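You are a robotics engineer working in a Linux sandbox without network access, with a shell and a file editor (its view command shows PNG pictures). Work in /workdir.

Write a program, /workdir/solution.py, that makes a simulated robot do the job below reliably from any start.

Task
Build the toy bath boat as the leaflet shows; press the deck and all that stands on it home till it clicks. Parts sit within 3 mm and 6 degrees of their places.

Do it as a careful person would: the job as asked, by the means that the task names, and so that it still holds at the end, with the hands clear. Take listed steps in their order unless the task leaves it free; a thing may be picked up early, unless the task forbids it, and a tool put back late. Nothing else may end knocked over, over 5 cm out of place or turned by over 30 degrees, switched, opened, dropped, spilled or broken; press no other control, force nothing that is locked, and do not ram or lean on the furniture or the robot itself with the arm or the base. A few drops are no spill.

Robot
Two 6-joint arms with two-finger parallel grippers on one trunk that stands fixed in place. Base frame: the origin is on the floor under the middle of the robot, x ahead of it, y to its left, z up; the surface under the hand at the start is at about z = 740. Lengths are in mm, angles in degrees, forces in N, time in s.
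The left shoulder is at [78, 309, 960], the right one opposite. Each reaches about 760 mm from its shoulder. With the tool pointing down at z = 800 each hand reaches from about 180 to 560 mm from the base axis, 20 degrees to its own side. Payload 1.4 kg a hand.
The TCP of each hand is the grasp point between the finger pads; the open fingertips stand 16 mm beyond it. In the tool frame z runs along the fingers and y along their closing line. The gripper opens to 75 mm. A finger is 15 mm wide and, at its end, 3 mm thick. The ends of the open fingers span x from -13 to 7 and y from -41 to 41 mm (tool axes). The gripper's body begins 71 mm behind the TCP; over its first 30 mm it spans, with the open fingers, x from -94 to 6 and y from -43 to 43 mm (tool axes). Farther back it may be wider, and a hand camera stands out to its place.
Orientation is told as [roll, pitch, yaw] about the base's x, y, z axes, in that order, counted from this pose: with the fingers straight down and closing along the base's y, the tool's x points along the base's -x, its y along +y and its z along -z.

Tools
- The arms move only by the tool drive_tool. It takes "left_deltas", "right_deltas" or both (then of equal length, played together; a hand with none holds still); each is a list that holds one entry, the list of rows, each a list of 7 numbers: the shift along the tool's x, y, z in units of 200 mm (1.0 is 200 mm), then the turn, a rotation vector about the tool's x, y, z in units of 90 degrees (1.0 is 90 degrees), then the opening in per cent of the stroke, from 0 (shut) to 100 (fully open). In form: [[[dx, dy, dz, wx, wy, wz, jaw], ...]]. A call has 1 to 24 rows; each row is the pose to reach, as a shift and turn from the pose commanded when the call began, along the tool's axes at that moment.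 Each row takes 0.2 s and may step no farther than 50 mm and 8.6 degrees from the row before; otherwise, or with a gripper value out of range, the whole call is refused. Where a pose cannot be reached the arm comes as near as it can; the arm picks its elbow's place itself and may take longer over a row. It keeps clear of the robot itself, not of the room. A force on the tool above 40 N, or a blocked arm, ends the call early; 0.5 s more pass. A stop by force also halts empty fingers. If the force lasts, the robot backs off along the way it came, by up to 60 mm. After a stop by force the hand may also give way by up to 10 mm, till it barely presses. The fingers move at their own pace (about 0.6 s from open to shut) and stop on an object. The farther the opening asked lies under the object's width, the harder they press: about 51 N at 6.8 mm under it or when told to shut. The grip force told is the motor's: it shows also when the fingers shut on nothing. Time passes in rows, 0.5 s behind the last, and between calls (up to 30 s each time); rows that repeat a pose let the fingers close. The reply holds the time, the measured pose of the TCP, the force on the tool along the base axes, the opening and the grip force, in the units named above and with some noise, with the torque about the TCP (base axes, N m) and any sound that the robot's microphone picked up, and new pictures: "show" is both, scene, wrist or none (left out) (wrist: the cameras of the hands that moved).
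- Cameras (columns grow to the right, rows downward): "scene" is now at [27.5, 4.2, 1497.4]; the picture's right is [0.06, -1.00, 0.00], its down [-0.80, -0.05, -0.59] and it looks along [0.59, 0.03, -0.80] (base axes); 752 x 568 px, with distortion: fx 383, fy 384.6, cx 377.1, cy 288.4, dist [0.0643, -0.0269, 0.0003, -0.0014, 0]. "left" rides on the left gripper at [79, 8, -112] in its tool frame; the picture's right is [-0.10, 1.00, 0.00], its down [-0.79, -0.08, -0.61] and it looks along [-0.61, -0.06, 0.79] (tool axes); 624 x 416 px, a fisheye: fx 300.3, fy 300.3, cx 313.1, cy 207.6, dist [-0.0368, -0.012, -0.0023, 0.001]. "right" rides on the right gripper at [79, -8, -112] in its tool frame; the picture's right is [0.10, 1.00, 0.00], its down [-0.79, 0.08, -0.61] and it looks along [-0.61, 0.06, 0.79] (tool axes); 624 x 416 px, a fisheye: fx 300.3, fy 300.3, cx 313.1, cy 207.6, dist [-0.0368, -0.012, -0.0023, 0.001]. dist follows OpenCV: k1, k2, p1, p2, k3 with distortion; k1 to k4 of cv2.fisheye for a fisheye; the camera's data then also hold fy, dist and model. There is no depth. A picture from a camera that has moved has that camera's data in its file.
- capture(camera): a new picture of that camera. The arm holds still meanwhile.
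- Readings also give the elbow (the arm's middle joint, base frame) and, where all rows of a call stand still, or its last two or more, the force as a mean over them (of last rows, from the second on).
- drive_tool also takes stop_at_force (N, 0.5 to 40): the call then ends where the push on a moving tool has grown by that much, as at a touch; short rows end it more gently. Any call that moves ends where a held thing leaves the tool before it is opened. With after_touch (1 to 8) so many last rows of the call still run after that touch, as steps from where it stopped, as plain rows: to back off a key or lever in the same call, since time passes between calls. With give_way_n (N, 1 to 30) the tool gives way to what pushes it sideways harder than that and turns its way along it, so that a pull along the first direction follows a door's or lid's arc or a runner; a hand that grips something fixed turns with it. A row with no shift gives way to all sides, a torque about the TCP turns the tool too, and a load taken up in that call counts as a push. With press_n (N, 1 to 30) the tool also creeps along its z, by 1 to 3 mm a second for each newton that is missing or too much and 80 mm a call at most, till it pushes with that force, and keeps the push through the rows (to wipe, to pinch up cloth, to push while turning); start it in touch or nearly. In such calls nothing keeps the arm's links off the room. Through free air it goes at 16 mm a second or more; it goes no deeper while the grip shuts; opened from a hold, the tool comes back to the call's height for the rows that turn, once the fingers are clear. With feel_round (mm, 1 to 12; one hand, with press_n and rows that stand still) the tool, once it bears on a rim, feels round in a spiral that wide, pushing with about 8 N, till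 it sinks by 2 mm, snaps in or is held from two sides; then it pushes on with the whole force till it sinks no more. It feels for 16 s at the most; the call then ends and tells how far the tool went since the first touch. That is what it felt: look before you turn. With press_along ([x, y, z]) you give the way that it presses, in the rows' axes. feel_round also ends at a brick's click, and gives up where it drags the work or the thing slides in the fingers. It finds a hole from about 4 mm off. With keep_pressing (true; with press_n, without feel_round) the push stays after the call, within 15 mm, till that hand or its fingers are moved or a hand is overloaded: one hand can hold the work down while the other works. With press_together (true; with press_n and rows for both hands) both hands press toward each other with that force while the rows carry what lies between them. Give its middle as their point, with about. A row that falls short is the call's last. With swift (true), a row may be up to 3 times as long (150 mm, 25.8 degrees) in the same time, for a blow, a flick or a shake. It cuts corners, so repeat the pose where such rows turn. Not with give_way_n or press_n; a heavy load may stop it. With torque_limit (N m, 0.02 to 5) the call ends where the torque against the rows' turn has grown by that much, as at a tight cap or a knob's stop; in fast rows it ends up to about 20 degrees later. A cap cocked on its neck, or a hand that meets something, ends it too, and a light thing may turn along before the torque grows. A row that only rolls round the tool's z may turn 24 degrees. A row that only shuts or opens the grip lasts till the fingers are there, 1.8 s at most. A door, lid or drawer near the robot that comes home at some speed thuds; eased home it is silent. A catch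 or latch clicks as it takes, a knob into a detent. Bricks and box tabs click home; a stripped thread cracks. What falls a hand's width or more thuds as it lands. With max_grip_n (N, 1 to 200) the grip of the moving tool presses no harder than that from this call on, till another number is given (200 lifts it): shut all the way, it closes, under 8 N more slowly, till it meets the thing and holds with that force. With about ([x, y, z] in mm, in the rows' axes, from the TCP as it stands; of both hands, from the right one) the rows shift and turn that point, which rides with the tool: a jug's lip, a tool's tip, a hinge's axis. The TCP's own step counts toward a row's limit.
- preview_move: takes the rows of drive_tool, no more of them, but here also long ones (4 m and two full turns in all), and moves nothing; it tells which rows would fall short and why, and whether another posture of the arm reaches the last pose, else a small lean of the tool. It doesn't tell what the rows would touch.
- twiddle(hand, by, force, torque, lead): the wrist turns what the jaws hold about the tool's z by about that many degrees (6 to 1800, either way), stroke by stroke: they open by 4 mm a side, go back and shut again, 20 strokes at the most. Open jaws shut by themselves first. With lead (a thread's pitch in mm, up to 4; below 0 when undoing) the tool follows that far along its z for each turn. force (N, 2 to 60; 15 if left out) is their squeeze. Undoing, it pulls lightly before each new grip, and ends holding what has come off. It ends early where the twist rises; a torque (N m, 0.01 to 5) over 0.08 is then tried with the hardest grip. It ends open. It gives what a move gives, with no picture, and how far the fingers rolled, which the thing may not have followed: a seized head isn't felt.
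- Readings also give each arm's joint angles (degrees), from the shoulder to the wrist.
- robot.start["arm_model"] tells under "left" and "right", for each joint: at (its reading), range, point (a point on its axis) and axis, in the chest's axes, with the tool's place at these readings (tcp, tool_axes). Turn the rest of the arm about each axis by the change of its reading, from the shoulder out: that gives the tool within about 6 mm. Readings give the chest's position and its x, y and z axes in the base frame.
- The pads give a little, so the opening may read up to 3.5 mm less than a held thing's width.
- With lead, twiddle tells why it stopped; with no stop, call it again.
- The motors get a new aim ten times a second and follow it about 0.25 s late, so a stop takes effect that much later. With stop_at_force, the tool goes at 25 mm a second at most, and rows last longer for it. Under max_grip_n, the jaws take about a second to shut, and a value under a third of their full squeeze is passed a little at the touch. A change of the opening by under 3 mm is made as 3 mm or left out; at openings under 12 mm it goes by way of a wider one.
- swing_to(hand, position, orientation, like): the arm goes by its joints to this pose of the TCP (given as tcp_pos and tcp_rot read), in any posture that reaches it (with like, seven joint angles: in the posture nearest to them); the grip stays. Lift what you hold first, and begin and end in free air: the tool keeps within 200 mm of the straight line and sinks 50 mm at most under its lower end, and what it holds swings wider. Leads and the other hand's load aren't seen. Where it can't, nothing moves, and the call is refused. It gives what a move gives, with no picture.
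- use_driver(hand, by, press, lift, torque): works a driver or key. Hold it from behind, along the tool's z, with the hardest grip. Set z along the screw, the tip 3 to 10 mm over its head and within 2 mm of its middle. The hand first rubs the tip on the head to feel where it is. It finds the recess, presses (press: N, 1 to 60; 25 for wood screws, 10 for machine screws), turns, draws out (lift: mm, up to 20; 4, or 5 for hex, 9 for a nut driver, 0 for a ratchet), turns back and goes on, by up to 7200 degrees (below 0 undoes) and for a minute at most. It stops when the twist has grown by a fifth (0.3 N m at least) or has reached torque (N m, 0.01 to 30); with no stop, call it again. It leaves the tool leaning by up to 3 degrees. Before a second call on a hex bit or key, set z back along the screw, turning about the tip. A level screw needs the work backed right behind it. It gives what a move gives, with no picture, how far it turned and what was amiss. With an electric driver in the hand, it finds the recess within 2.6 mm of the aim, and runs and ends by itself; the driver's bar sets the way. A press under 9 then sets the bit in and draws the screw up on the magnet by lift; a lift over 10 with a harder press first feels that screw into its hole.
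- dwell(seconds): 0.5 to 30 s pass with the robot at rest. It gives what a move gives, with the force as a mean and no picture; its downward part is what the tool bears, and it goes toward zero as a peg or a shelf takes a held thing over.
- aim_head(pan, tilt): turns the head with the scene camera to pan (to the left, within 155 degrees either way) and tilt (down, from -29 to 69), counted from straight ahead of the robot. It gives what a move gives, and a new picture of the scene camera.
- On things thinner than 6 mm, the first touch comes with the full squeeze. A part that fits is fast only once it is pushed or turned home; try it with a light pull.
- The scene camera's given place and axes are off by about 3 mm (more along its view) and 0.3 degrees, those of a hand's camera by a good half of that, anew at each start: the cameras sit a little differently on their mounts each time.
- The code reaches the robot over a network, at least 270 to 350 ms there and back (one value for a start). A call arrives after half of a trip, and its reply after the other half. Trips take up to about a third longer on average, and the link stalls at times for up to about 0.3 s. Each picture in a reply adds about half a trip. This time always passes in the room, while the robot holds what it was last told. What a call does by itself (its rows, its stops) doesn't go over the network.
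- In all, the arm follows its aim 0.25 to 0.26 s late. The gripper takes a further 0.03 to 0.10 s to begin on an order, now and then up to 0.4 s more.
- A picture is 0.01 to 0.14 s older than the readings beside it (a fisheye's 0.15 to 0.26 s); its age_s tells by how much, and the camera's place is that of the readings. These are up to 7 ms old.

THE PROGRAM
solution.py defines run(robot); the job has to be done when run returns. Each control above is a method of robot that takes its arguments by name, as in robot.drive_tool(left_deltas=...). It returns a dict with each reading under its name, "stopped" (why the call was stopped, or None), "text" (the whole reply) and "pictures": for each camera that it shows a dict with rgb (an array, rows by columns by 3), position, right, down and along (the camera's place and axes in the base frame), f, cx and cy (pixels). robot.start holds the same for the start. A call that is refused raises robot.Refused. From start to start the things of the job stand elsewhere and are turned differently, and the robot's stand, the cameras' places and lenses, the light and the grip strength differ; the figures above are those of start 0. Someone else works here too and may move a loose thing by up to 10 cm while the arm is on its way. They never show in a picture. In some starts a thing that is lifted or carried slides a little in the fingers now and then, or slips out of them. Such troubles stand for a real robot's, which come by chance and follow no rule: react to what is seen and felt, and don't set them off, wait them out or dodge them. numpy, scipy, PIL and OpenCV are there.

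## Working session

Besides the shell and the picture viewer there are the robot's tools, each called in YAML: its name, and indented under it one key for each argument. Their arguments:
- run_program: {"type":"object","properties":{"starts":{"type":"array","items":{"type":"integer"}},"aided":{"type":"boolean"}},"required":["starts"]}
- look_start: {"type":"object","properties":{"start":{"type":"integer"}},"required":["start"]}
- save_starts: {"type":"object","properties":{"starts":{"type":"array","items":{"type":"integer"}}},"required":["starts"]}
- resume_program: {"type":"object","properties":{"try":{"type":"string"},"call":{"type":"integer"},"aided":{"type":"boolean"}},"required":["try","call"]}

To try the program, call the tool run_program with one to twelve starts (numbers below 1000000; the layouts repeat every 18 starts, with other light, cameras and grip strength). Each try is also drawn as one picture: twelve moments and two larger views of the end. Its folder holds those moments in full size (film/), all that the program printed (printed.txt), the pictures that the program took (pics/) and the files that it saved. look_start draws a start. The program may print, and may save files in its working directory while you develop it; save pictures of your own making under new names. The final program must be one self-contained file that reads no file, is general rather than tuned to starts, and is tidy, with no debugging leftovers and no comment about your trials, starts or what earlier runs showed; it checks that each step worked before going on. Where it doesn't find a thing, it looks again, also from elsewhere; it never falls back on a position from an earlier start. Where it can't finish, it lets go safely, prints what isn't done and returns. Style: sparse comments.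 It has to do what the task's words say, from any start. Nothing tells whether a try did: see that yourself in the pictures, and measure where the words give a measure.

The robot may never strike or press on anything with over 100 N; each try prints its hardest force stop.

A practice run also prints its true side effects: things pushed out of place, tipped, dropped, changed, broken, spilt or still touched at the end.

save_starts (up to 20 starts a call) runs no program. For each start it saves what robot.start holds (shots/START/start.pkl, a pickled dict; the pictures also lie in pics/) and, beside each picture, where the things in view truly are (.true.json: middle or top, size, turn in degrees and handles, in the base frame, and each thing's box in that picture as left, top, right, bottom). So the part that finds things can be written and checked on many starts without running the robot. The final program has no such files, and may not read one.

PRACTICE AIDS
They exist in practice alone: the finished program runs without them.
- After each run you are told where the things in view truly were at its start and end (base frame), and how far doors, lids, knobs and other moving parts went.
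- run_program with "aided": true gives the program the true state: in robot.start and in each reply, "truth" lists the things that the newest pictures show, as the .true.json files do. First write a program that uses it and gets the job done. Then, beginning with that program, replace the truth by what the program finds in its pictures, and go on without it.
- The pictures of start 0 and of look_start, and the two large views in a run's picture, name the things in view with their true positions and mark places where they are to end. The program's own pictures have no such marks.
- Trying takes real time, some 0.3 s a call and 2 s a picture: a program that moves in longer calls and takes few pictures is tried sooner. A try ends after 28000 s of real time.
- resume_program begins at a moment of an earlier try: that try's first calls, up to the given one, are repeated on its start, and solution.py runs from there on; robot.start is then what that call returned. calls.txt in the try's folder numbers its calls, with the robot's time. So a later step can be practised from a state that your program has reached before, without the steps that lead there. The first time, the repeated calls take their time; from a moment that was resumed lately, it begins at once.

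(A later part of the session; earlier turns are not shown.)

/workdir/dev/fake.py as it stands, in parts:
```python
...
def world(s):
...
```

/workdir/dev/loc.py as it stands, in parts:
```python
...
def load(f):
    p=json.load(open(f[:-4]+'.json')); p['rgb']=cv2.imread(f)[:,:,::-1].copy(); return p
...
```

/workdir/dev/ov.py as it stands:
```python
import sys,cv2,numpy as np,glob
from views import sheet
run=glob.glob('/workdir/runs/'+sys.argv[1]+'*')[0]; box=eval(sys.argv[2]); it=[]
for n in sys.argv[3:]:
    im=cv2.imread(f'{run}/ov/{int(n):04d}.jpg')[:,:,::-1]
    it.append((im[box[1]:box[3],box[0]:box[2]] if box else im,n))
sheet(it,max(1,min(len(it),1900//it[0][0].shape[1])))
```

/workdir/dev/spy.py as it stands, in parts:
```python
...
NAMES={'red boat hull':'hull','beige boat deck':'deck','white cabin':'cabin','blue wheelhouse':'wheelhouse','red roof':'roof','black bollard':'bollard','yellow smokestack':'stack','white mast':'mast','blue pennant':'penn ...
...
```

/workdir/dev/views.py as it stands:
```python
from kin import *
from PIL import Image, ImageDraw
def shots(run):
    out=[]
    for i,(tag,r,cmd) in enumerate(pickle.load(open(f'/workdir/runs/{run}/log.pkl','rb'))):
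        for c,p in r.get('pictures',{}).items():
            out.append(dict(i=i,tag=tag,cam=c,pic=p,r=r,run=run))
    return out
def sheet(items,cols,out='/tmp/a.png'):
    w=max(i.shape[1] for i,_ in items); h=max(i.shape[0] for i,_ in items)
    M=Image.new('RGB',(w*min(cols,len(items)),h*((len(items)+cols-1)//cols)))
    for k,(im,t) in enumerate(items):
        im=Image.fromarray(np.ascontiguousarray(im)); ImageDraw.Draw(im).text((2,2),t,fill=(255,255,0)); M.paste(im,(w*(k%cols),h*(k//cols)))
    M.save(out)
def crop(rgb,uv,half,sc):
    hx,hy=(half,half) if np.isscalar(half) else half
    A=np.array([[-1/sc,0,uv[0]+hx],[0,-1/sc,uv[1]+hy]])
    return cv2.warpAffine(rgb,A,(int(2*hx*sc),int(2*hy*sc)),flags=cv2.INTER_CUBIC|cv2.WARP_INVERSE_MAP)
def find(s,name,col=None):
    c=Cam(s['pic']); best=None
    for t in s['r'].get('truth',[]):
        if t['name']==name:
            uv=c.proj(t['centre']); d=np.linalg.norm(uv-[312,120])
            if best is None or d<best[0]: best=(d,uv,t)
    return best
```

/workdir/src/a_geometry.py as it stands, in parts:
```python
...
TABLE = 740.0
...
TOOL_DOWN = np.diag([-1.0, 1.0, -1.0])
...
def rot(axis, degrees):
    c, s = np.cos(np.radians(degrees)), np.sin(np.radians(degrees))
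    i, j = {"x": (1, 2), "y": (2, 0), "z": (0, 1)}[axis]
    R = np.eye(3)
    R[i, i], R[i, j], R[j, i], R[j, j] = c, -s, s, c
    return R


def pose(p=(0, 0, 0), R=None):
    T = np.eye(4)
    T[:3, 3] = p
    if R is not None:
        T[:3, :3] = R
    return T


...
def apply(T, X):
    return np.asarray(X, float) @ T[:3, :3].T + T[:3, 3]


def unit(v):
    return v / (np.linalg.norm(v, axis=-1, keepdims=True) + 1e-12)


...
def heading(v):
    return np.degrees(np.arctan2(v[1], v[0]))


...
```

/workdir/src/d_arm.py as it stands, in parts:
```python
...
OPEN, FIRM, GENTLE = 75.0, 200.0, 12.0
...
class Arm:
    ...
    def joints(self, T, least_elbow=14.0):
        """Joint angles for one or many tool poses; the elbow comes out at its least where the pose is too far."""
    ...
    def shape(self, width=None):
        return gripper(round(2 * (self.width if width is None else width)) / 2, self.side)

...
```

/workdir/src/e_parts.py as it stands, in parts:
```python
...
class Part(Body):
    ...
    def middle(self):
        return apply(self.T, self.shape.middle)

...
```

View /workdir/runs/016_start10/film.png

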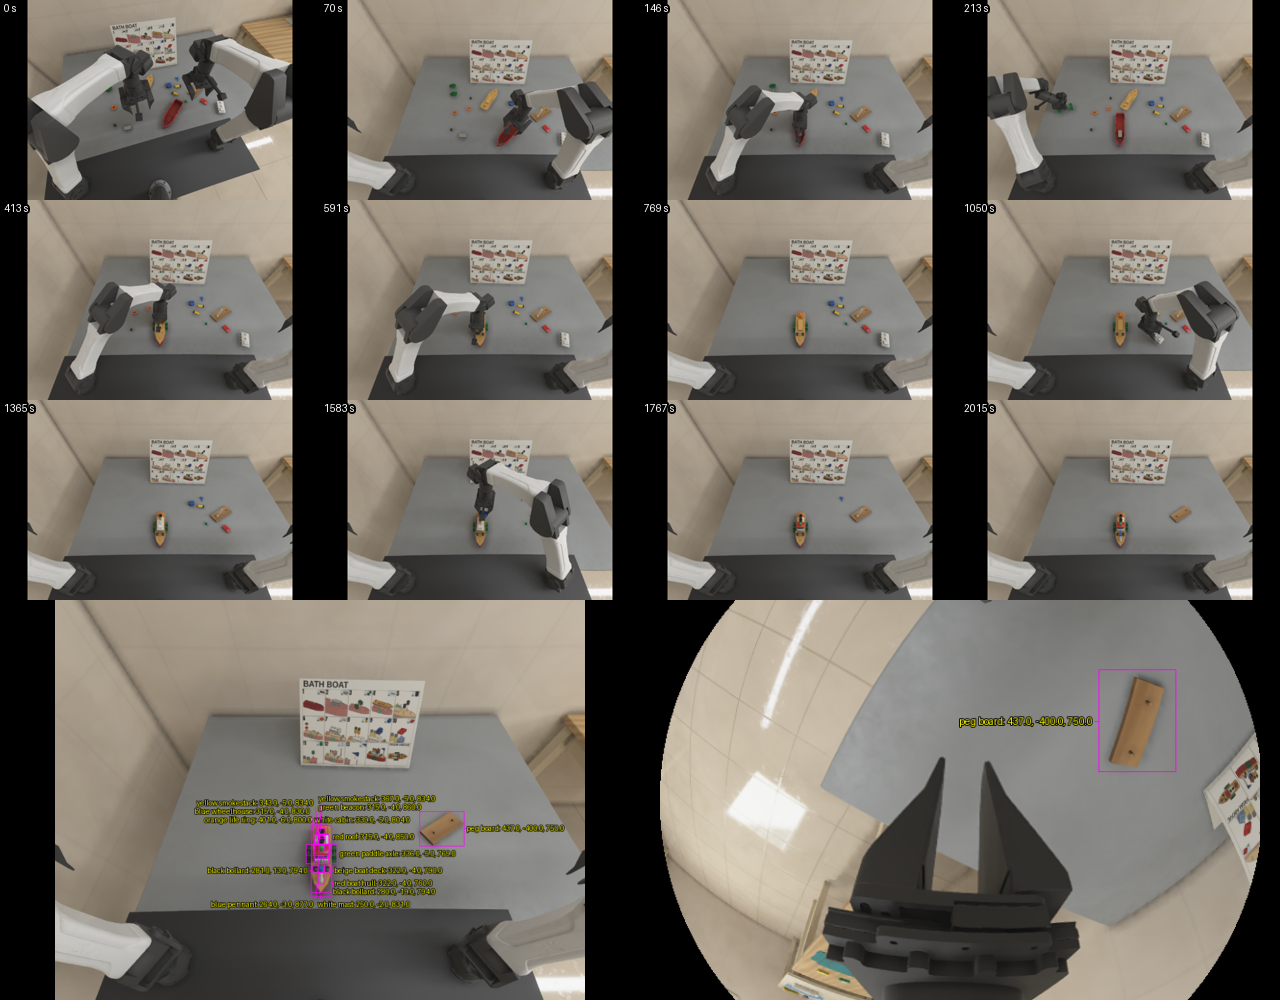

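```bash
cd /workdir/dev && grep -n -A3 "DONE wheelhouse" ../runs/016_start10/log.txt | head -1; grep -B14 "DONE wheelhouse" ../runs/016_start10/log.txt | grep look | cut -c1-60; grep -E "found.*wheelh" ../runs/016_start{11,2,3}/log.txt | cut -c1-200; python ov.py 016_start10 350,200,950,700 914 944 
```

```text
511:DONE wheelhouse support 0.820213051904385  true-est [-1.6  0.4 -1.3] tilt 0 yaw -2.0/179 hull  true-est [-2.6 -0.1 -0.1] tilt 0 yaw 178.0/179
  look 960 hand whee*=0.9  held [ 0.3  0.  -0.4 -0.  -0.  -0
  look 966 hand stac=0.5 whee*=0.8  held [ 0.3  0.1 -0.5 -0.
  look 983 hand  
../runs/016_start11/log.txt:  found 7 wheelhouse [463.5 216.8 753. ] up [ 1. -0. -0.] support 0.87  true-est [ 1.5  0.2 -0. ] tilt 90 yaw 149.0/141
../runs/016_start11/log.txt:  found 686 wheelhouse [466.1 217.7 752.9] up [ 1. -0.  0.] support 0.87  true-est [-1.1 -0.7  0.1] tilt 90 yaw 149.0/50
../runs/016_start11/log.txt:  found 713 wheelhouse [471.3 198.3 756. ] up [-0. -0.  1.] support 0.72  true-est [-1.3 -1.3 -0. ] tilt 0 yaw 90.0/91
../runs/016_start2/log.txt:  found 7 wheelhouse [723.3 253.6 756. ] up [ 0. -0. -1.] support 0.79  true-est [-3.3  1.4 -3. ] tilt 90 yaw 35.0/-145
../runs/016_start2/log.txt:  found 802 wheelhouse [728.7 256.2 753. ] up [ 1. -0.  0.] support 0.9  true-est [-8.7 -1.2 -0. ] tilt 90 yaw 35.0/-82
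../runs/016_start2/log.txt:  found 836 wheelhouse [429.7 199.1 753.1] up [ 1. -0.  0.] support 0.87  true-est [-5.7 -0.1 -0.1] tilt 90 yaw -90.0/104
../runs/016_start2/log.txt:  found 866 wheelhouse [431.3 200.  756.1] up [0. 0. 1.] support 0.69  true-est [-6.3 -0.  -0.1] tilt 0 yaw -135.0/-135
../runs/016_start3/log.txt:  found 6 wheelhouse [ 505.5 -111.   753. ] up [ 1. -0. -0.] support 0.76  true-est [-2.5  0.  -0. ] tilt 90 yaw 85.0/56
../runs/016_start3/log.txt:  found 661 wheelhouse [ 503.9 -110.9  753. ] up [1. 0. 0.] support 0.89  true-est [-0.9 -0.1  0. ] tilt 90 yaw 85.0/-130
../runs/016_start3/log.txt:  found 693 wheelhouse [471.7 201.  756. ] up [0. 0. 1.] support 0.8  true-est [-1.7 -1.  -0. ] tilt 0 yaw -120.0/-120
../runs/016_start3/log.txt:  found 724 wheelhouse [470.9 201.3 756. ] up [0. 0. 1.] support 0.82  true-est [-1.9 -1.3 -0. ] tilt 0 yaw -120.0/-120
../runs/016_start3/log.txt:  found 754 wheelhouse [471.8 201.9 756. ] up [-0. -0.  1.] support 0.81  true-est [-1.8 -0.9 -0. ] tilt 0 yaw -120.0/60
../runs/016_start3/log.txt:  found 784 wheelhouse [469.9 200.7 756. ] up [-0. -0.  1.] support 0.83  true-est [-1.9 -1.7 -0. ] tilt 0 yaw -105.0/75
../runs/016_start3/log.txt:  found 814 wheelhouse [469.2 200.9 756. ] up [0. 0. 1.] support 0.83  true-est [-2.2 -0.9 -0. ] tilt 0 yaw -105.0/-104
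../runs/016_start3/log.txt:  found 847 wheelhouse [471.  200.6 756. ] up [-0. -0.  1.] support 0.84  true-est [-2.  -0.6 -0. ] tilt 0 yaw 75.0/76
../runs/016_start3/log.txt:  found 876 wheelhouse [470.9 200.6 756. ] up [ 0. -0.  1.] support 0.81  true-est [-1.9 -1.6 -0. ] tilt 0 yaw 76.0/76
../runs/016_start3/log.txt:  found 907 wheelhouse [471.2 199.8 756. ] up [0. 0. 1.] support 0.84  true-est [-2.2 -0.8 -0. ] tilt 0 yaw 75.0/-104
../runs/016_start3/log.txt:  found 944 wheelhouse [473.6 199.6 756. ] up [-0. -0.  1.] support 0.82  true-est [-1.6 -1.6 -0. ] tilt 0 yaw -104.0/76
../runs/016_start3/log.txt:  found 974 wheelhouse [469.6 200.9 756. ] up [ 0. -0.  1.] support 0.83  true-est [-1.6 -0.9 -0. ] tilt 0 yaw -104.0/76
../runs/016_start3/log.txt:  found 1005 wheelhouse [470.8 200.5 756. ] up [ 0. -0.  1.] support 0.83  true-est [-1.8 -1.5 -0. ] tilt 0 yaw -104.0/76
../runs/016_start3/log.txt:  found 1037 wheelhouse [470.9 200.3 756. ] up [ 0. -0.  1.] support 0.84  true-est [-1.9 -1.3 -0. ] tilt 0 yaw -105.0/75
../runs/016_start3/log.txt:  found 1067 wheelhouse [471.3 200.5 756. ] up [-0. -0.  1.] support 0.83  true-est [-2.3 -1.5 -0. ] tilt 0 yaw -105.0/75
../runs/016_start3/log.txt:  found 1099 wheelhouse [471.6 200.1 756. ] up [-0. -0.  1.] support 0.83  true-est [-1.6 -1.1 -0. ] tilt 0 yaw -105.0/75
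../runs/016_start3/log.txt:  found 1129 wheelhouse [471.8 199.7 756. ] up [ 0. -0.  1.] support 0.82  true-est [-1.8 -1.7 -0. ] tilt 0 yaw -105.0/75
../runs/016_start3/log.txt:  found 1160 wheelhouse [470.8 200.5 756. ] up [ 0. -0.  1.] support 0.83  true-est [-1.8 -1.5 -0. ] tilt 0 yaw -104.0/76
../runs/016_start3/log.txt:  found 1190 wheelhouse [471.2 200.3 756. ] up [ 0. -0.  1.] support 0.84  true-est [-1.2 -1.3 -0. ] tilt 0 yaw -105.0/75
../runs/016_start3/log.txt:  found 1220 wheelhouse [471.6 200.4 756. ] up [-0. -0.  1.] support 0.83  true-est [-1.6 -1.4 -0. ] tilt 0 yaw -105.0/75
../runs/016_start3/log.txt:  found 1250 wheelhouse [470.7 200.2 756. ] up [ 0. -0.  1.] support 0.82  true-est [-1.7 -1.2 -0. ] tilt 0 yaw -104.0/75
../runs/016_start3/log.txt:  found 1287 wheelhouse [470.8 201.5 756. ] up [ 0. -0.  1.] support 0.83  true-est [-1.8 -1.5 -0. ] tilt 0 yaw -104.0/-104
../runs/016_start3/log.txt:  found 1318 wheelhouse [473.1 200.6 756. ] up [ 0. -0.  1.] support 0.83  true-est [-2.1 -1.6 -0. ] tilt 0 yaw 75.0/75
../runs/016_start3/log.txt:  found 1351 wheelhouse [471.4 200.9 756. ] up [0. 0. 1.] support 0.83  true-est [-1.4 -0.9 -0. ] tilt 0 yaw 75.0/-105
../runs/016_start3/log.txt:  found 1389 wheelhouse [471.1 201.  756. ] up [0. 0. 1.] support 0.81  true-est [-2.1 -1.  -0. ] tilt 0 yaw -105.0/-104
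../runs/016_start3/log.txt:  found 1421 wheelhouse [471.2 200.8 756. ] up [ 0. -0.  1.] support 0.83  true-est [-1.2 -0.8 -0. ] tilt 0 yaw 75.0/75
../runs/016_start3/log.txt:  found 1450 wheelhouse [471.7 200.3 756. ] up [ 0. -0.  1.] support 0.84  true-est [-1.7 -1.3 -0. ] tilt 0 yaw 76.0/-104
../runs/016_start3/log.txt:  found 1482 wheelhouse [471.3 200.2 756. ] up [0. 0. 1.] support 0.82  true-est [-1.3 -1.2 -0. ] tilt 0 yaw -105.0/-105
../runs/016_start3/log.txt:  found 1514 wheelhouse [470.8 201.1 756. ] up [ 0. -0.  1.] support 0.82  true-est [-1.8 -1.1 -0. ] tilt 0 yaw 75.0/75
../runs/016_start3/log.txt:  found 1546 wheelhouse [469.9 200.4 756. ] up [0. 0. 1.] support 0.83  true-est [-1.9 -1.4 -0. ] tilt 0 yaw 75.0/-105
../runs/016_start3/log.txt:  found 1578 wheelhouse [471.9 200.7 756. ] up [ 0. -0.  1.] support 0.82  true-est [-1.9 -1.7 -0. ] tilt 0 yaw -104.0/76
../runs/016_start3/log.txt:  found 1610 wheelhouse [469.7 201.1 756. ] up [0. 0. 1.] support 0.81  true-est [-1.7 -1.1 -0. ] tilt 0 yaw -104.0/-104
../runs/016_start3/log.txt:  found 1642 wheelhouse [471.9 200.7 756. ] up [ 0. -0.  1.] support 0.82  true-est [-1.9 -0.7 -0. ] tilt 0 yaw 75.0/75
../runs/016_start3/log.txt:  found 1672 wheelhouse [471.9 200.3 756. ] up [0. 0. 1.] support 0.82  true-est [-1.9 -1.3 -0. ] tilt 0 yaw 75.0/-105
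../runs/016_start3/log.txt:  found 1709 wheelhouse [471.  200.1 756. ] up [-0. -0.  1.] support 0.82  true-est [-2.  -1.1 -0. ] tilt 0 yaw -105.0/75
../runs/016_start3/log.txt:  found 1739 wheelhouse [471.4 200.2 756. ] up [-0. -0.  1.] support 0.82  true-est [-1.4 -1.2 -0. ] tilt 0 yaw -105.0/75
../runs/016_start3/log.txt:  found 1769 wheelhouse [471.9 200.6 756. ] up [ 0. -0.  1.] support 0.82  true-est [-1.9 -1.6 -0. ] tilt 0 yaw -105.0/75
../runs/016_start3/log.txt:  found 1799 wheelhouse [471.3 200.4 756. ] up [-0. -0.  1.] support 0.82  true-est [-1.3 -1.4 -0. ] tilt 0 yaw -105.0/76
../runs/016_start3/log.txt:  found 1828 wheelhouse [471.4 200.5 756. ] up [0. 0. 1.] support 0.82  true-est [-1.4 -1.5 -0. ] tilt 0 yaw -105.0/-105
../runs/016_start3/log.txt:  found 1860 wheelhouse [471.2 200.8 756. ] up [0. 0. 1.] support 0.84  true-est [-1.2 -0.8 -0. ] tilt 0 yaw 76.0/-104
../runs/016_start3/log.txt:  found 1891 wheelhouse [472.1 201.  756. ] up [ 0. -0.  1.] support 0.82  true-est [-1.1 -1.  -0. ] tilt 0 yaw -105.0/75
../runs/016_start3/log.txt:  found 1921 wheelhouse [471.5 200.9 756. ] up [-0. -0.  1.] support 0.82  true-est [-1.5 -0.9 -0. ] tilt 0 yaw -105.0/76
../runs/016_start3/log.txt:  found 1952 wheelhouse [471.9 200.6 756. ] up [-0. -0.  1.] support 0.82  true-est [-1.9 -1.6 -0. ] tilt 0 yaw -105.0/75
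../runs/016_start3/log.txt:  found 1981 wheelhouse [471.6 200.5 756. ] up [ 0. -0.  1.] support 0.82  true-est [-1.6 -1.5 -0. ] tilt 0 yaw -105.0/75
../runs/016_start3/log.txt:  found 2012 wheelhouse [472.  200.5 756. ] up [ 0. -0.  1.] support 0.83  true-est [-2.  -1.5 -0. ] tilt 0 yaw -105.0/76
../runs/016_start3/log.txt:  found 2042 wheelhouse [471.6 200.  756. ] up [-0. -0.  1.] support 0.82  true-est [-1.6 -1.  -0. ] tilt 0 yaw -105.0/75
../runs/016_start3/log.txt:  found 2071 wheelhouse [473.4 200.4 756. ] up [0. 0. 1.] support 0.83  true-est [-1.4 -1.4 -0. ] tilt 0 yaw -104.0/-104
```

View /tmp/a.png

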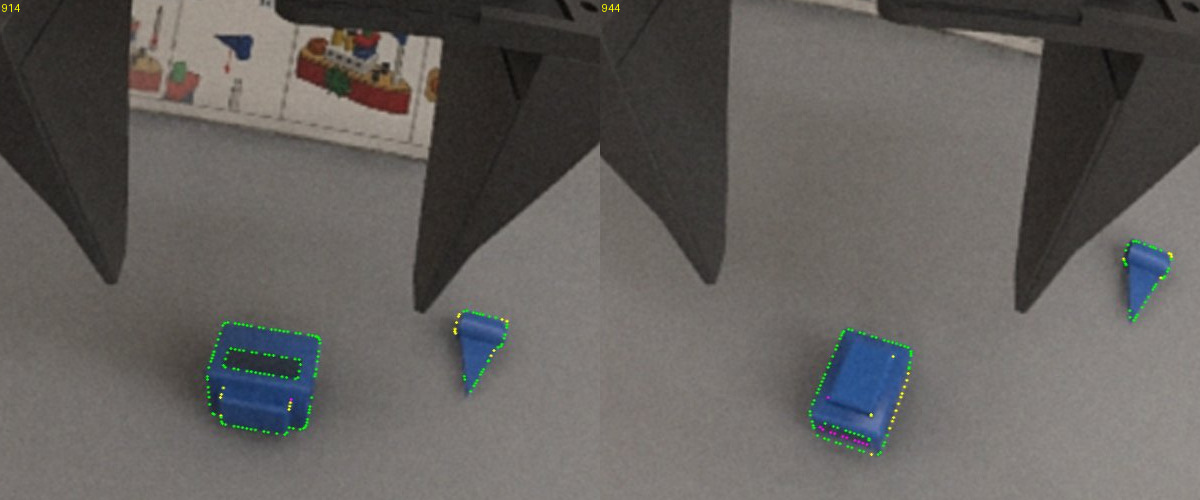

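```bash
cd /workdir && for s in 11 2; do tac runs/016_start$s/log.txt | awk '{print} /PICK pennant/{exit}' | tac | cut -c1-210; done; grep -E "PICK pennant|found.*pennant" runs/016_start11/log.txt runs/016_start2/log.txt | cut -c1-260
```

```text
PICK pennant call 974 t=1648.6 right at[ 468.4 -243.2  750.5] z-axis[ 0.  0. -1.] q[ 14.  52.  81.  47.  90. -50.] hold(0, 0, 14) pad(0.0, 0.0, 5.5) open 24.0 -> [254.1   7.2 867.2] up[0. 0. 1.] q[ 59.  32.  85
  look 976 hand hull=1.0 
  settle 977 miss 1.3
  look 978 hand hull=1.0 boll=0.5 
  settle 982 miss 0.7
  look 985 hand hull=0.9 penn*=0.9  held [-1.3 -0.1 -1.1  0.3 -0.2 -0.7] sd[0.3 0.2 0.4 0.4 0.6 0.4] true-est [-3.2  1.5  0.6] tilt 0 yaw 65.0/65
  width 11.9
FIT pennant
  look 989 hand hull=1.0 boll=0.5 whee=0.4 penn*=0.9  held [-1.3 -0.1 -1.1  0.4 -0.1 -0.8] sd[0.3 0.1 0.3 0.4 0.5 0.3] true-est [-0.1  2.4 -0.7] tilt 0 yaw 75.0/75
  settle 992 miss 0.5
  look 993 hand hull=0.9 penn*=0.9  held [-1.3 -0.1 -1.2  0.4 -0.1 -0.9] sd[0.3 0.1 0.3 0.3 0.5 0.3] true-est [-0.   1.5 -1.4] tilt 0 yaw 75.0/75
  settle 994 miss 0.5
  lower 1005 left 1.8 F[-1.9 -1.6  4.6] lead[ -1.1  -0.2 -10.1] at[-0.3  0.3  0.4 -0.3 -0.4  0.2]
  press 1006 6 F[-1.1 -0.8  5.4] lead[  0.6   3.4 -13.4] at[ 0.1  0.2  0.3 -0.2 -0.5  0. ]
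   !! call 1007 None ['heard: snap']
  press 1007 12 F[ 0.9  0.7 12.4] lead[  1.8   6.1 -25.9] at[ 0.7  0.8 -0.9 -0.2 -0.6  0. ]
  press 1008 1.0 F[1.5 2.2 2.2] lead[-0.5  1.7 -2.8] at[-0.2 -0.2 -0.3 -0.4 -0.6  0. ]
  look 1011 hand hull=1.0 boll=0.5 boll=0.5 
DONE pennant support 0.9970291730485822  true-est [-1.7  1.5 -0.6] tilt 0 yaw 75.0/74 hull  true-est [-3.2  0.7 -1. ] tilt 0 yaw 180.0/180
PRINT The boat is built.
cpu 145.562061597
PICK pennant call 1156 t=1961.5 left at[467.2 197.8 750.5] z-axis[ 0.  0. -1.] q[13. 52. 81. 47. 90. 19.] hold(0, 0, 14) pad(0.0, 0.0, 5.5) open 24.0 -> [256.6   5.9 866.8] up[-0.  0.  1.] q[57. 30. 88. 62. 90.
  look 1158 hand hull=0.6 axle=0.1 
  settle 1161 miss 0.5
  look 1162 hand hull=0.7 
  settle 1165 miss 0.2
  look 1168 hand hull=0.7 penn*=0.8  held [ 0.1 -0.1  0.2  0.  -0.2 -0.4] sd[0.3 0.2 0.4 0.4 0.5 0.5] true-est [-7.9 -0.8  0.4] tilt 0 yaw -173.0/-173
  width 12.0
FIT pennant
  look 1172 hand hull=0.5 axle=0.4 boll=0.5 penn*=1.0  held [ 0.1 -0.   0.2 -0.  -0.2 -0.4] sd[0.3 0.2 0.4 0.4 0.5 0.3] true-est [-5.3 -0.  -1.1] tilt 1 yaw 121.0/120
  settle 1175 miss 0.6
  look 1176 hand hull=0.5 axle=0.3 penn*=1.0  held [ 0.1 -0.   0.1 -0.  -0.1 -0.4] sd[0.2 0.1 0.4 0.4 0.4 0.3] true-est [-6.1 -0.  -0.9] tilt 0 yaw 121.0/120
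  settle 1179 miss 0.5
  lower 1189 left 1.8 F[ 0.2 -0.4  3.8] lead[ 0.7 -2.6 -9.1] at[-0.1  0.3  0.3 -0.2 -0.  -0.2]
  press 1190 6 F[ 1.4 -1.5  5.9] lead[  0.6  -0.5 -12. ] at[ 0.3  0.   0.  -0.2 -0.  -0.2]
   !! call 1191 None ['heard: snap']
  press 1191 12 F[-0.9  0.  11.2] lead[  0.4   0.1 -23.2] at[ 0.3 -0.6 -1.4 -0.4 -0.  -0.2]
  press 1192 1.0 F[-1.   1.3  0.6] lead[ 0.4 -0.4 -3.5] at[ 0.8 -0.6  0.  -0.4 -0.  -0.2]
  look 1195 hand hull=0.5 axle=0.3 
DONE pennant support 0.8754863813229572  true-est [-5.6 -0.1 -0.1] tilt 0 yaw 120.0/120 hull  true-est [-6.1  0.7 -0.6] tilt 0 yaw -180.0/-180
PRINT The boat is built.
cpu 193.625494142
runs/016_start11/log.txt:  found 7 pennant [ 511.  -231.8  743.8] up [ 0.2  1.  -0. ] support 0.88  true-est [-2.   4.8  0.2] tilt 90 yaw 30.0/31
runs/016_start11/log.txt:  found 915 pennant [ 513.8 -228.   743.8] up [ 0.2  1.  -0. ] support 1.0  true-est [-4.8  1.   0.2] tilt 90 yaw 30.0/30
runs/016_start11/log.txt:PICK pennant call 915 t=1557.1 right at[ 513.8 -228.   743.8] z-axis[ 0.2  0.1 -1. ] q[ 10.  54.  76.  37.  85. -20.] hold(0, 0, 10.5) pad(3.2, 0.0, 12.0) open 33.0 -> [ 487.3 -242.5  746. ] up[ 0.2  1.  -0. ] q[  6.  45.  93.  33. 101
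runs/016_start11/log.txt:  found 942 pennant [ 466.5 -240.1  743.8] up [0.2 1.  0. ] support 1.0  true-est [-4.5  1.1  0.2] tilt 90 yaw -45.0/-44
runs/016_start11/log.txt:PICK pennant call 942 t=1598.1 right at[ 466.5 -240.1  743.8] z-axis[ 0.4  0.7 -0.6] q[-10.  43. 112.   4.  40. -36.] hold(0, 0, 14) pad(4.9, 0.0, 14.0) open 18.0 -> [ 475.8 -227.   740.8] up[0.  0.1 1. ] q[ 29.  51.  96.  36. 123. -91
runs/016_start11/log.txt:  found 974 pennant [ 468.4 -243.2  750.5] up [ 0. -0.  1.] support 0.97  true-est [-3.4  2.2 -0.5] tilt 0 yaw 64.0/64
runs/016_start11/log.txt:PICK pennant call 974 t=1648.6 right at[ 468.4 -243.2  750.5] z-axis[ 0.  0. -1.] q[ 14.  52.  81.  47.  90. -50.] hold(0, 0, 14) pad(0.0, 0.0, 5.5) open 24.0 -> [254.1   7.2 867.2] up[0. 0. 1.] q[ 59.  32.  85.  63.  90. -15.]
runs/016_start2/log.txt:  found 7 pennant [641.3 -39.8 743.8] up [ 0.2 -1.  -0. ] support 0.9  true-est [-10.3  -1.2   0.2] tilt 90 yaw -145.0/-141
runs/016_start2/log.txt:  found 1119 pennant [641.1 -42.9 743.8] up [0.2 1.  0. ] support 0.97  true-est [-10.1   1.9   0.2] tilt 90 yaw -145.0/-145
runs/016_start2/log.txt:PICK pennant call 1119 t=1899.0 left at[641.1 -42.9 743.8] z-axis[ 0.6 -0.5 -0.6] q[ 32.  69.  64.  -6.  85. -30.] hold(0, 0, 14) pad(4.9, 0.0, 14.0) open 18.0 -> [455.9 198.5 740.8] up[0.  0.1 1. ] q[ 34.  47. 104.  27. 123. -85.]
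runs/016_start2/log.txt:  found 1156 pennant [467.2 197.8 750.5] up [-0. -0.  1.] support 0.91  true-est [-7.2 -0.8 -0.5] tilt 0 yaw -173.0/-174
runs/016_start2/log.txt:PICK pennant call 1156 t=1961.5 left at[467.2 197.8 750.5] z-axis[ 0.  0. -1.] q[13. 52. 81. 47. 90. 19.] hold(0, 0, 14) pad(0.0, 0.0, 5.5) open 24.0 -> [256.6   5.9 866.8] up[-0.  0.  1.] q[57. 30. 88. 62. 90. -3.]
```

```bash
cd /workdir && grep -A14 "^DRAG" runs/016_start3/log.txt | cut -c1-230 | head -40; grep -E "found.*stack" runs/016_start3/log.txt | head -8 | cut -c1-200; grep -B6 -A1 "PRINT" runs/016_start2/log.txt | cut -c1-180
```

```text
DRAG stack call 621 left at[761.1  70.9 748.8] tool[764.8  70.1 800.3] z-axis[ 0.9 -0.3 -0.2] q[ 14.  90.  42. -32.  86.  89.] stroke[-38.   12.4   0. ]
  look 623 hand  
  settle 626 miss 1.0
  lower 633 left 2.0 F[-13.1   2.7   6. ] lead[ -1.2   0.  -10.3] 
  look 637 scene hull=0.7 boll=0.2 boll=0.1 
  found 637 stack [771.3  60.7 748.9] up [ 1.   0.1 -0. ] support 0.71  true-est [-5.3 -1.7  0.1] tilt 90 yaw -48.0/133
INSPECT stack call 637 [771.3  60.7 748.9]
  look 639 hand  
  found 639 stack [768.5  59.1 748.9] up [ 1.   0.1 -0. ] support 0.86  true-est [-2.5 -0.1  0.1] tilt 90 yaw -48.0/132
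DRAG stack call 639 left at[768.5  59.1 748.9] tool[764.6  60.9 800.5] z-axis[ 0.9 -0.3 -0.2] q[ 14.  91.  40. -31.  86.  89.] stroke[-37.9  12.9   0. ]
  look 641 hand  
  settle 643 miss 1.1
  lower 651 left 1.7 F[-8.9  1.   4.4] lead[-2.3  0.5 -9.6] 
  look 656 scene hull=0.7 boll=0.2 boll=0.1 
  found 656 stack [787.   45.7 748.9] up [1.  0.1 0. ] support 0.84  true-est [-8.  -2.7  0.1] tilt 90 yaw 133.0/129
INSPECT stack call 656 [787.   45.7 748.9]
  look 659 hand  
  found 659 stack [781.5  42.  748.9] up [ 1.   0.1 -0. ] support 0.84  true-est [-2.5  1.   0.1] tilt 90 yaw 133.0/131
INSPECT wheelhouse call 659 [ 503.6 -111.1  753. ]
  look 661 hand  
  found 661 wheelhouse [ 503.9 -110.9  753. ] up [1. 0. 0.] support 0.89  true-est [-0.9 -0.1  0. ] tilt 90 yaw 85.0/-130
PICK wheelhouse call 661 t=1126.0 left at[ 503.9 -110.9  753. ] z-axis[-0.1 -0.8 -0.6] q[ 32.  69.  57.  21.  43. -48.] hold(0, 0, 19) pad(3.2, 0.0, 12.0) open 48.0 -> [470. 200. 740.] up[0. 0. 1.] q[ 33.  51.  96.  35. 125. -86.]
  look 663 hand hull=0.8 deck=0.4 mast=0.5 
  settle 666 miss 1.3
  found 6 stack [760.8  70.  748.9] up [ 1.   0.1 -0. ] support 0.81  true-est [-2.8  1.   0.1] tilt 90 yaw 42.0/131
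  found 6 stack [ 424.7 -125.   748.9] up [1.  0.1 0. ] support 0.79  true-est [0.3 1.  0.1] tilt 90 yaw 16.0/108
  found 522 stack [ 424.3 -124.8  748.7] up [ 1.   0.1 -0. ] support 0.96  true-est [0.7 0.8 0.3] tilt 90 yaw 16.0/106
  found 551 stack [ 349.  -199.5  748.9] up [ 1.   0.1 -0. ] support 0.97  true-est [1.  0.5 0.1] tilt 90 yaw 165.0/165
  found 578 stack [ 350.6 -196.7  760. ] up [-0.  0.  1.] support 0.75  true-est [ 1.4  0.7 -0. ] tilt 0 yaw -114.0/-107
  found 621 stack [761.1  70.9 748.8] up [ 1.   0.1 -0. ] support 0.81  true-est [-3.1  0.1  0.2] tilt 90 yaw 42.0/130
  found 637 stack [771.3  60.7 748.9] up [ 1.   0.1 -0. ] support 0.71  true-est [-5.3 -1.7  0.1] tilt 90 yaw -48.0/133
  found 639 stack [768.5  59.1 748.9] up [ 1.   0.1 -0. ] support 0.86  true-est [-2.5 -0.1  0.1] tilt 90 yaw -48.0/132
  settle 37 miss 1.0
  lower 43 left 2.1 F[ 1.6 -1.9  4.3] lead[ -3.7  -3.  -10.6] 
  look 46 hand  
INSPECT beacon call 46 [363.3 -57.1 749. ]
  look 49 hand hull=0.9 boll=0.0 
  look 51 hand hull=0.9 mast=0.5 
PRINT Setback: the beacon is not where it seemed
  look 55 scene hull=0.8 
--
  look 335 hand  
  settle 338 miss 0.6
  look 341 hand boll*=1.0  held [ 1.4  0.1  0.4 -0.1  0.1 -0.2] sd[0.4 0.2 0.5 0.4 0.6 2.8] true-est [-7.  -2.4 -0.3] tilt 0 yaw -59.0/-11
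  width 13.7
FIT starboard bollard
  look 345 hand hull=0.3 axle=0.4 boll*=0.9  held [ 1.5  0.1  0.4 -0.1  0.1 -0.2] sd[0.3 0.2 0.4 0.4 0.6 2.8] true-est [-5.2 -0.6 -1.4] tilt 0 yaw -169.0/-120
PRINT Setback: the hull is not where it was
  look 348 hand boll*=1.0 whee=0.3  held [ 1.6  0.1  0.3 -0.1  0.2 -0.2] sd[0.3 0.2 0.4 0.4 0.6 2.8] true-est [-5.6 -1.7 -0.6] tilt 0 yaw -109.0/-60
--
  look 368 hand  
  settle 371 miss 0.6
  look 374 hand boll*=0.5 stac=0.5  held [ 0.9  0.1 -0.6 -0.2  0.1 -0. ] sd[0.3 0.3 0.4 0.5 0.6 2.8] true-est [-6.1 -1.1 -0.1] tilt 1 yaw -109.0/-60
  width 13.9
FIT starboard bollard
  look 379 hand hull=0.3 axle=0.4 boll*=0.9  held [ 0.7  0.1 -0.5 -0.2  0.1 -0. ] sd[0.3 0.2 0.4 0.4 0.6 2.8] true-est [-5.9 -0.5 -0.8] tilt 1 yaw -4.0/44
PRINT Setback: the hull is not where it was
  look 383 hand boll*=0.9  held [ 0.8  0.1 -0.6 -0.1  0.2  0. ] sd[0.2 0.2 0.4 0.4 0.6 2.8] true-est [-6.3 -2.  -0.8] tilt 0 yaw -110.0/-61
--
  press 1190 6 F[ 1.4 -1.5  5.9] lead[  0.6  -0.5 -12. ] at[ 0.3  0.   0.  -0.2 -0.  -0.2]
   !! call 1191 None ['heard: snap']
  press 1191 12 F[-0.9  0.  11.2] lead[  0.4   0.1 -23.2] at[ 0.3 -0.6 -1.4 -0.4 -0.  -0.2]
  press 1192 1.0 F[-1.   1.3  0.6] lead[ 0.4 -0.4 -3.5] at[ 0.8 -0.6  0.  -0.4 -0.  -0.2]
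  look 1195 hand hull=0.5 axle=0.3 
DONE pennant support 0.8754863813229572  true-est [-5.6 -0.1 -0.1] tilt 0 yaw 120.0/120 hull  true-est [-6.1  0.7 -0.6] tilt 0 yaw -180.0/-180
PRINT The boat is built.
cpu 193.625494142
```

```bash
cd /workdir/dev && python - <<'E'
import cv2,numpy as np
from views import sheet
r='/workdir/runs/016_start3/ov/'; it=[]
for n,b in ((621,(300,200,900,650)),(623,(300,200,900,650)),(641,(300,200,900,650))):
    it.append((cv2.imread(f'{r}{n:04d}.jpg')[b[1]:b[3],b[0]:b[2],::-1],str(n)))
r='/workdir/runs/016_start2/ov/'
for n in (46,49,51): it.append((cv2.resize(cv2.imread(f'{r}{n:04d}.jpg')[:,70:1180,::-1],(600,450),interpolation=cv2.INTER_AREA),str(n)))
sheet(it,3)
E
```

```text
(no output)
```

View /tmp/a.png

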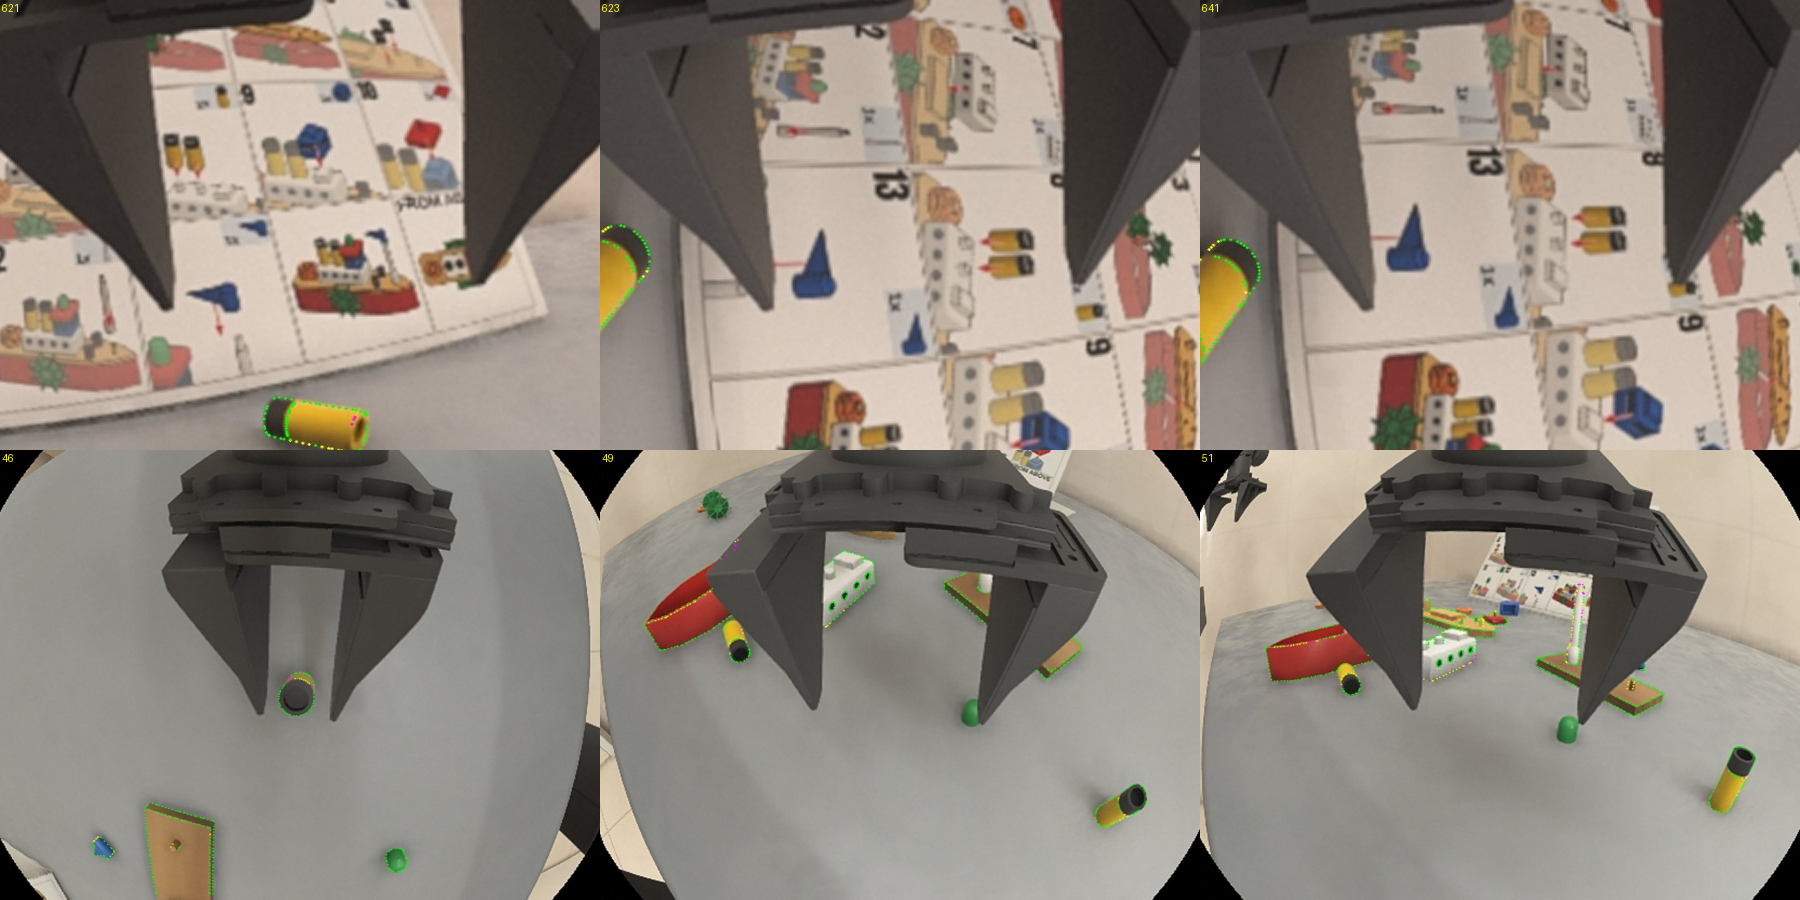

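```bash
cd /workdir/dev && python - <<'E'
from fake import *
import json
print=solution._print
for s in range(18):
    t=json.load(open(f'/workdir/shots/{s}/pics/000_scene.true.json'))['things']
    print(s,[(x['name'],x['centre'],x['size'],x['yaw']) for x in t if x['name'] not in NAMES]) if s in (0,3) else 0
for s,kind in ((3,'stack'),(15,'roof')):
    job=world(s); rig=job.rig; part=max((p for p in rig.known if p.kind==kind),key=lambda p:p.middle[0])
    arm=min(rig.arms,key=lambda a:np.linalg.norm(part.middle-a.foot)); print(part.middle,part.T[:3,2],np.linalg.norm((part.middle-arm.foot)[:2]))
    out=unit((part.middle-arm.foot)*[1,1,0])
    for lean in (84,80,76,72,68,64,60,55):
        row=[]
        for roll in (90,-90,70,-70,50,-50):
            R = rot("z", heading(out)) @ rot("y", -lean) @ TOOL_DOWN @ rot("z", roll)
            pts=arm.shape(OPEN).extremes; tips=pts[pts[:,2]>15]; tip=tips[(tips@R[2]).argmin()]
            b=[]
            for lim in (25,32,40):
                ok=[k for k in range(-40,60) if arm.joints(pose(np.r_[(part.middle+out*k)[:2],TABLE+12]-R@tip,R))[2]>lim]
                b.append(max(ok) if ok else None)
            T=pose(np.r_[0,0,TABLE+12]-R@tip,R); body=pts[pts[:,2]<-20]
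            row.append(f'{roll}:{b} {apply(T,body)[:,2].min()-TABLE-12:.0f}')
        print(lean,' | '.join(row))
E
```

```text
0 []
3 []
[758.  71. 749.] [0.7 0.7 0. ] 734.6053362180267
84 90:[28, 24, 16] -15 | -90:[28, 24, 16] -15 | 70:[31, 26, 19] -14 | -70:[31, 26, 19] -14 | 50:[33, 28, 21] -18 | -50:[33, 28, 21] -31
80 90:[27, 23, 16] -10 | -90:[27, 23, 16] -10 | 70:[28, 24, 17] -8 | -70:[28, 24, 17] -8 | 50:[29, 25, 18] -9 | -50:[29, 25, 18] -21
76 90:[25, 20, 13] -4 | -90:[25, 20, 13] -4 | 70:[24, 20, 13] -3 | -70:[24, 20, 13] -3 | 50:[24, 20, 13] -0 | -50:[24, 20, 13] -12
72 90:[20, 16, 9] 0 | -90:[20, 16, 9] 0 | 70:[18, 14, 7] 1 | -70:[18, 14, 7] 1 | 50:[18, 14, 6] 5 | -50:[18, 14, 6] -3
68 90:[14, 10, 3] 5 | -90:[14, 10, 3] 5 | 70:[11, 6, -1] 6 | -70:[11, 6, -1] 6 | 50:[9, 5, -2] 9 | -50:[9, 5, -2] 7
64 90:[6, 2, -5] 9 | -90:[6, 2, -5] 9 | 70:[1, -3, -10] 10 | -70:[1, -3, -10] 10 | 50:[-1, -5, -12] 14 | -50:[-1, -5, -12] 14
60 90:[-3, -7, -14] 14 | -90:[-3, -7, -14] 14 | 70:[-9, -13, -20] 15 | -70:[-9, -13, -20] 15 | 50:[-12, -16, -23] 18 | -50:[-12, -16, -23] 18
55 90:[-17, -21, -28] 19 | -90:[-17, -21, -28] 19 | 70:[-25, -29, -36] 20 | -70:[-25, -29, -36] 20 | 50:[-28, -32, -39] 23 | -50:[-28, -32, -39] 23
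[ 767.  -115.   749.5] [0. 0. 1.] 730.803667204811
84 90:[32, 27, 20] -15 | -90:[32, 27, 20] -15 | 70:[34, 30, 23] -14 | -70:[34, 30, 23] -14 | 50:[36, 32, 25] -31 | -50:[36, 32, 25] -18
80 90:[31, 27, 20] -10 | -90:[31, 27, 20] -10 | 70:[32, 28, 21] -8 | -70:[32, 28, 21] -8 | 50:[33, 29, 22] -21 | -50:[33, 29, 22] -9
76 90:[28, 24, 17] -4 | -90:[28, 24, 17] -4 | 70:[28, 24, 17] -3 | -70:[28, 24, 17] -3 | 50:[28, 24, 17] -12 | -50:[28, 24, 17] -0
72 90:[24, 20, 13] 0 | -90:[24, 20, 13] 0 | 70:[22, 18, 11] 1 | -70:[22, 18, 11] 1 | 50:[21, 17, 10] -3 | -50:[21, 17, 10] 5
68 90:[18, 14, 7] 5 | -90:[18, 14, 7] 5 | 70:[14, 10, 3] 6 | -70:[14, 10, 3] 6 | 50:[13, 9, 2] 7 | -50:[13, 9, 2] 9
64 90:[10, 6, -1] 9 | -90:[10, 6, -1] 9 | 70:[5, 1, -6] 10 | -70:[5, 1, -6] 10 | 50:[3, -1, -8] 14 | -50:[3, -1, -8] 14
60 90:[0, -4, -11] 14 | -90:[0, -4, -11] 14 | 70:[-6, -10, -17] 15 | -70:[-6, -10, -17] 15 | 50:[-9, -13, -20] 18 | -50:[-9, -13, -20] 18
55 90:[-13, -17, -24] 19 | -90:[-13, -17, -24] 19 | 70:[-21, -25, -32] 20 | -70:[-21, -25, -32] 20 | 50:[-25, -29, -36] 23 | -50:[-25, -29, -36] 23
```

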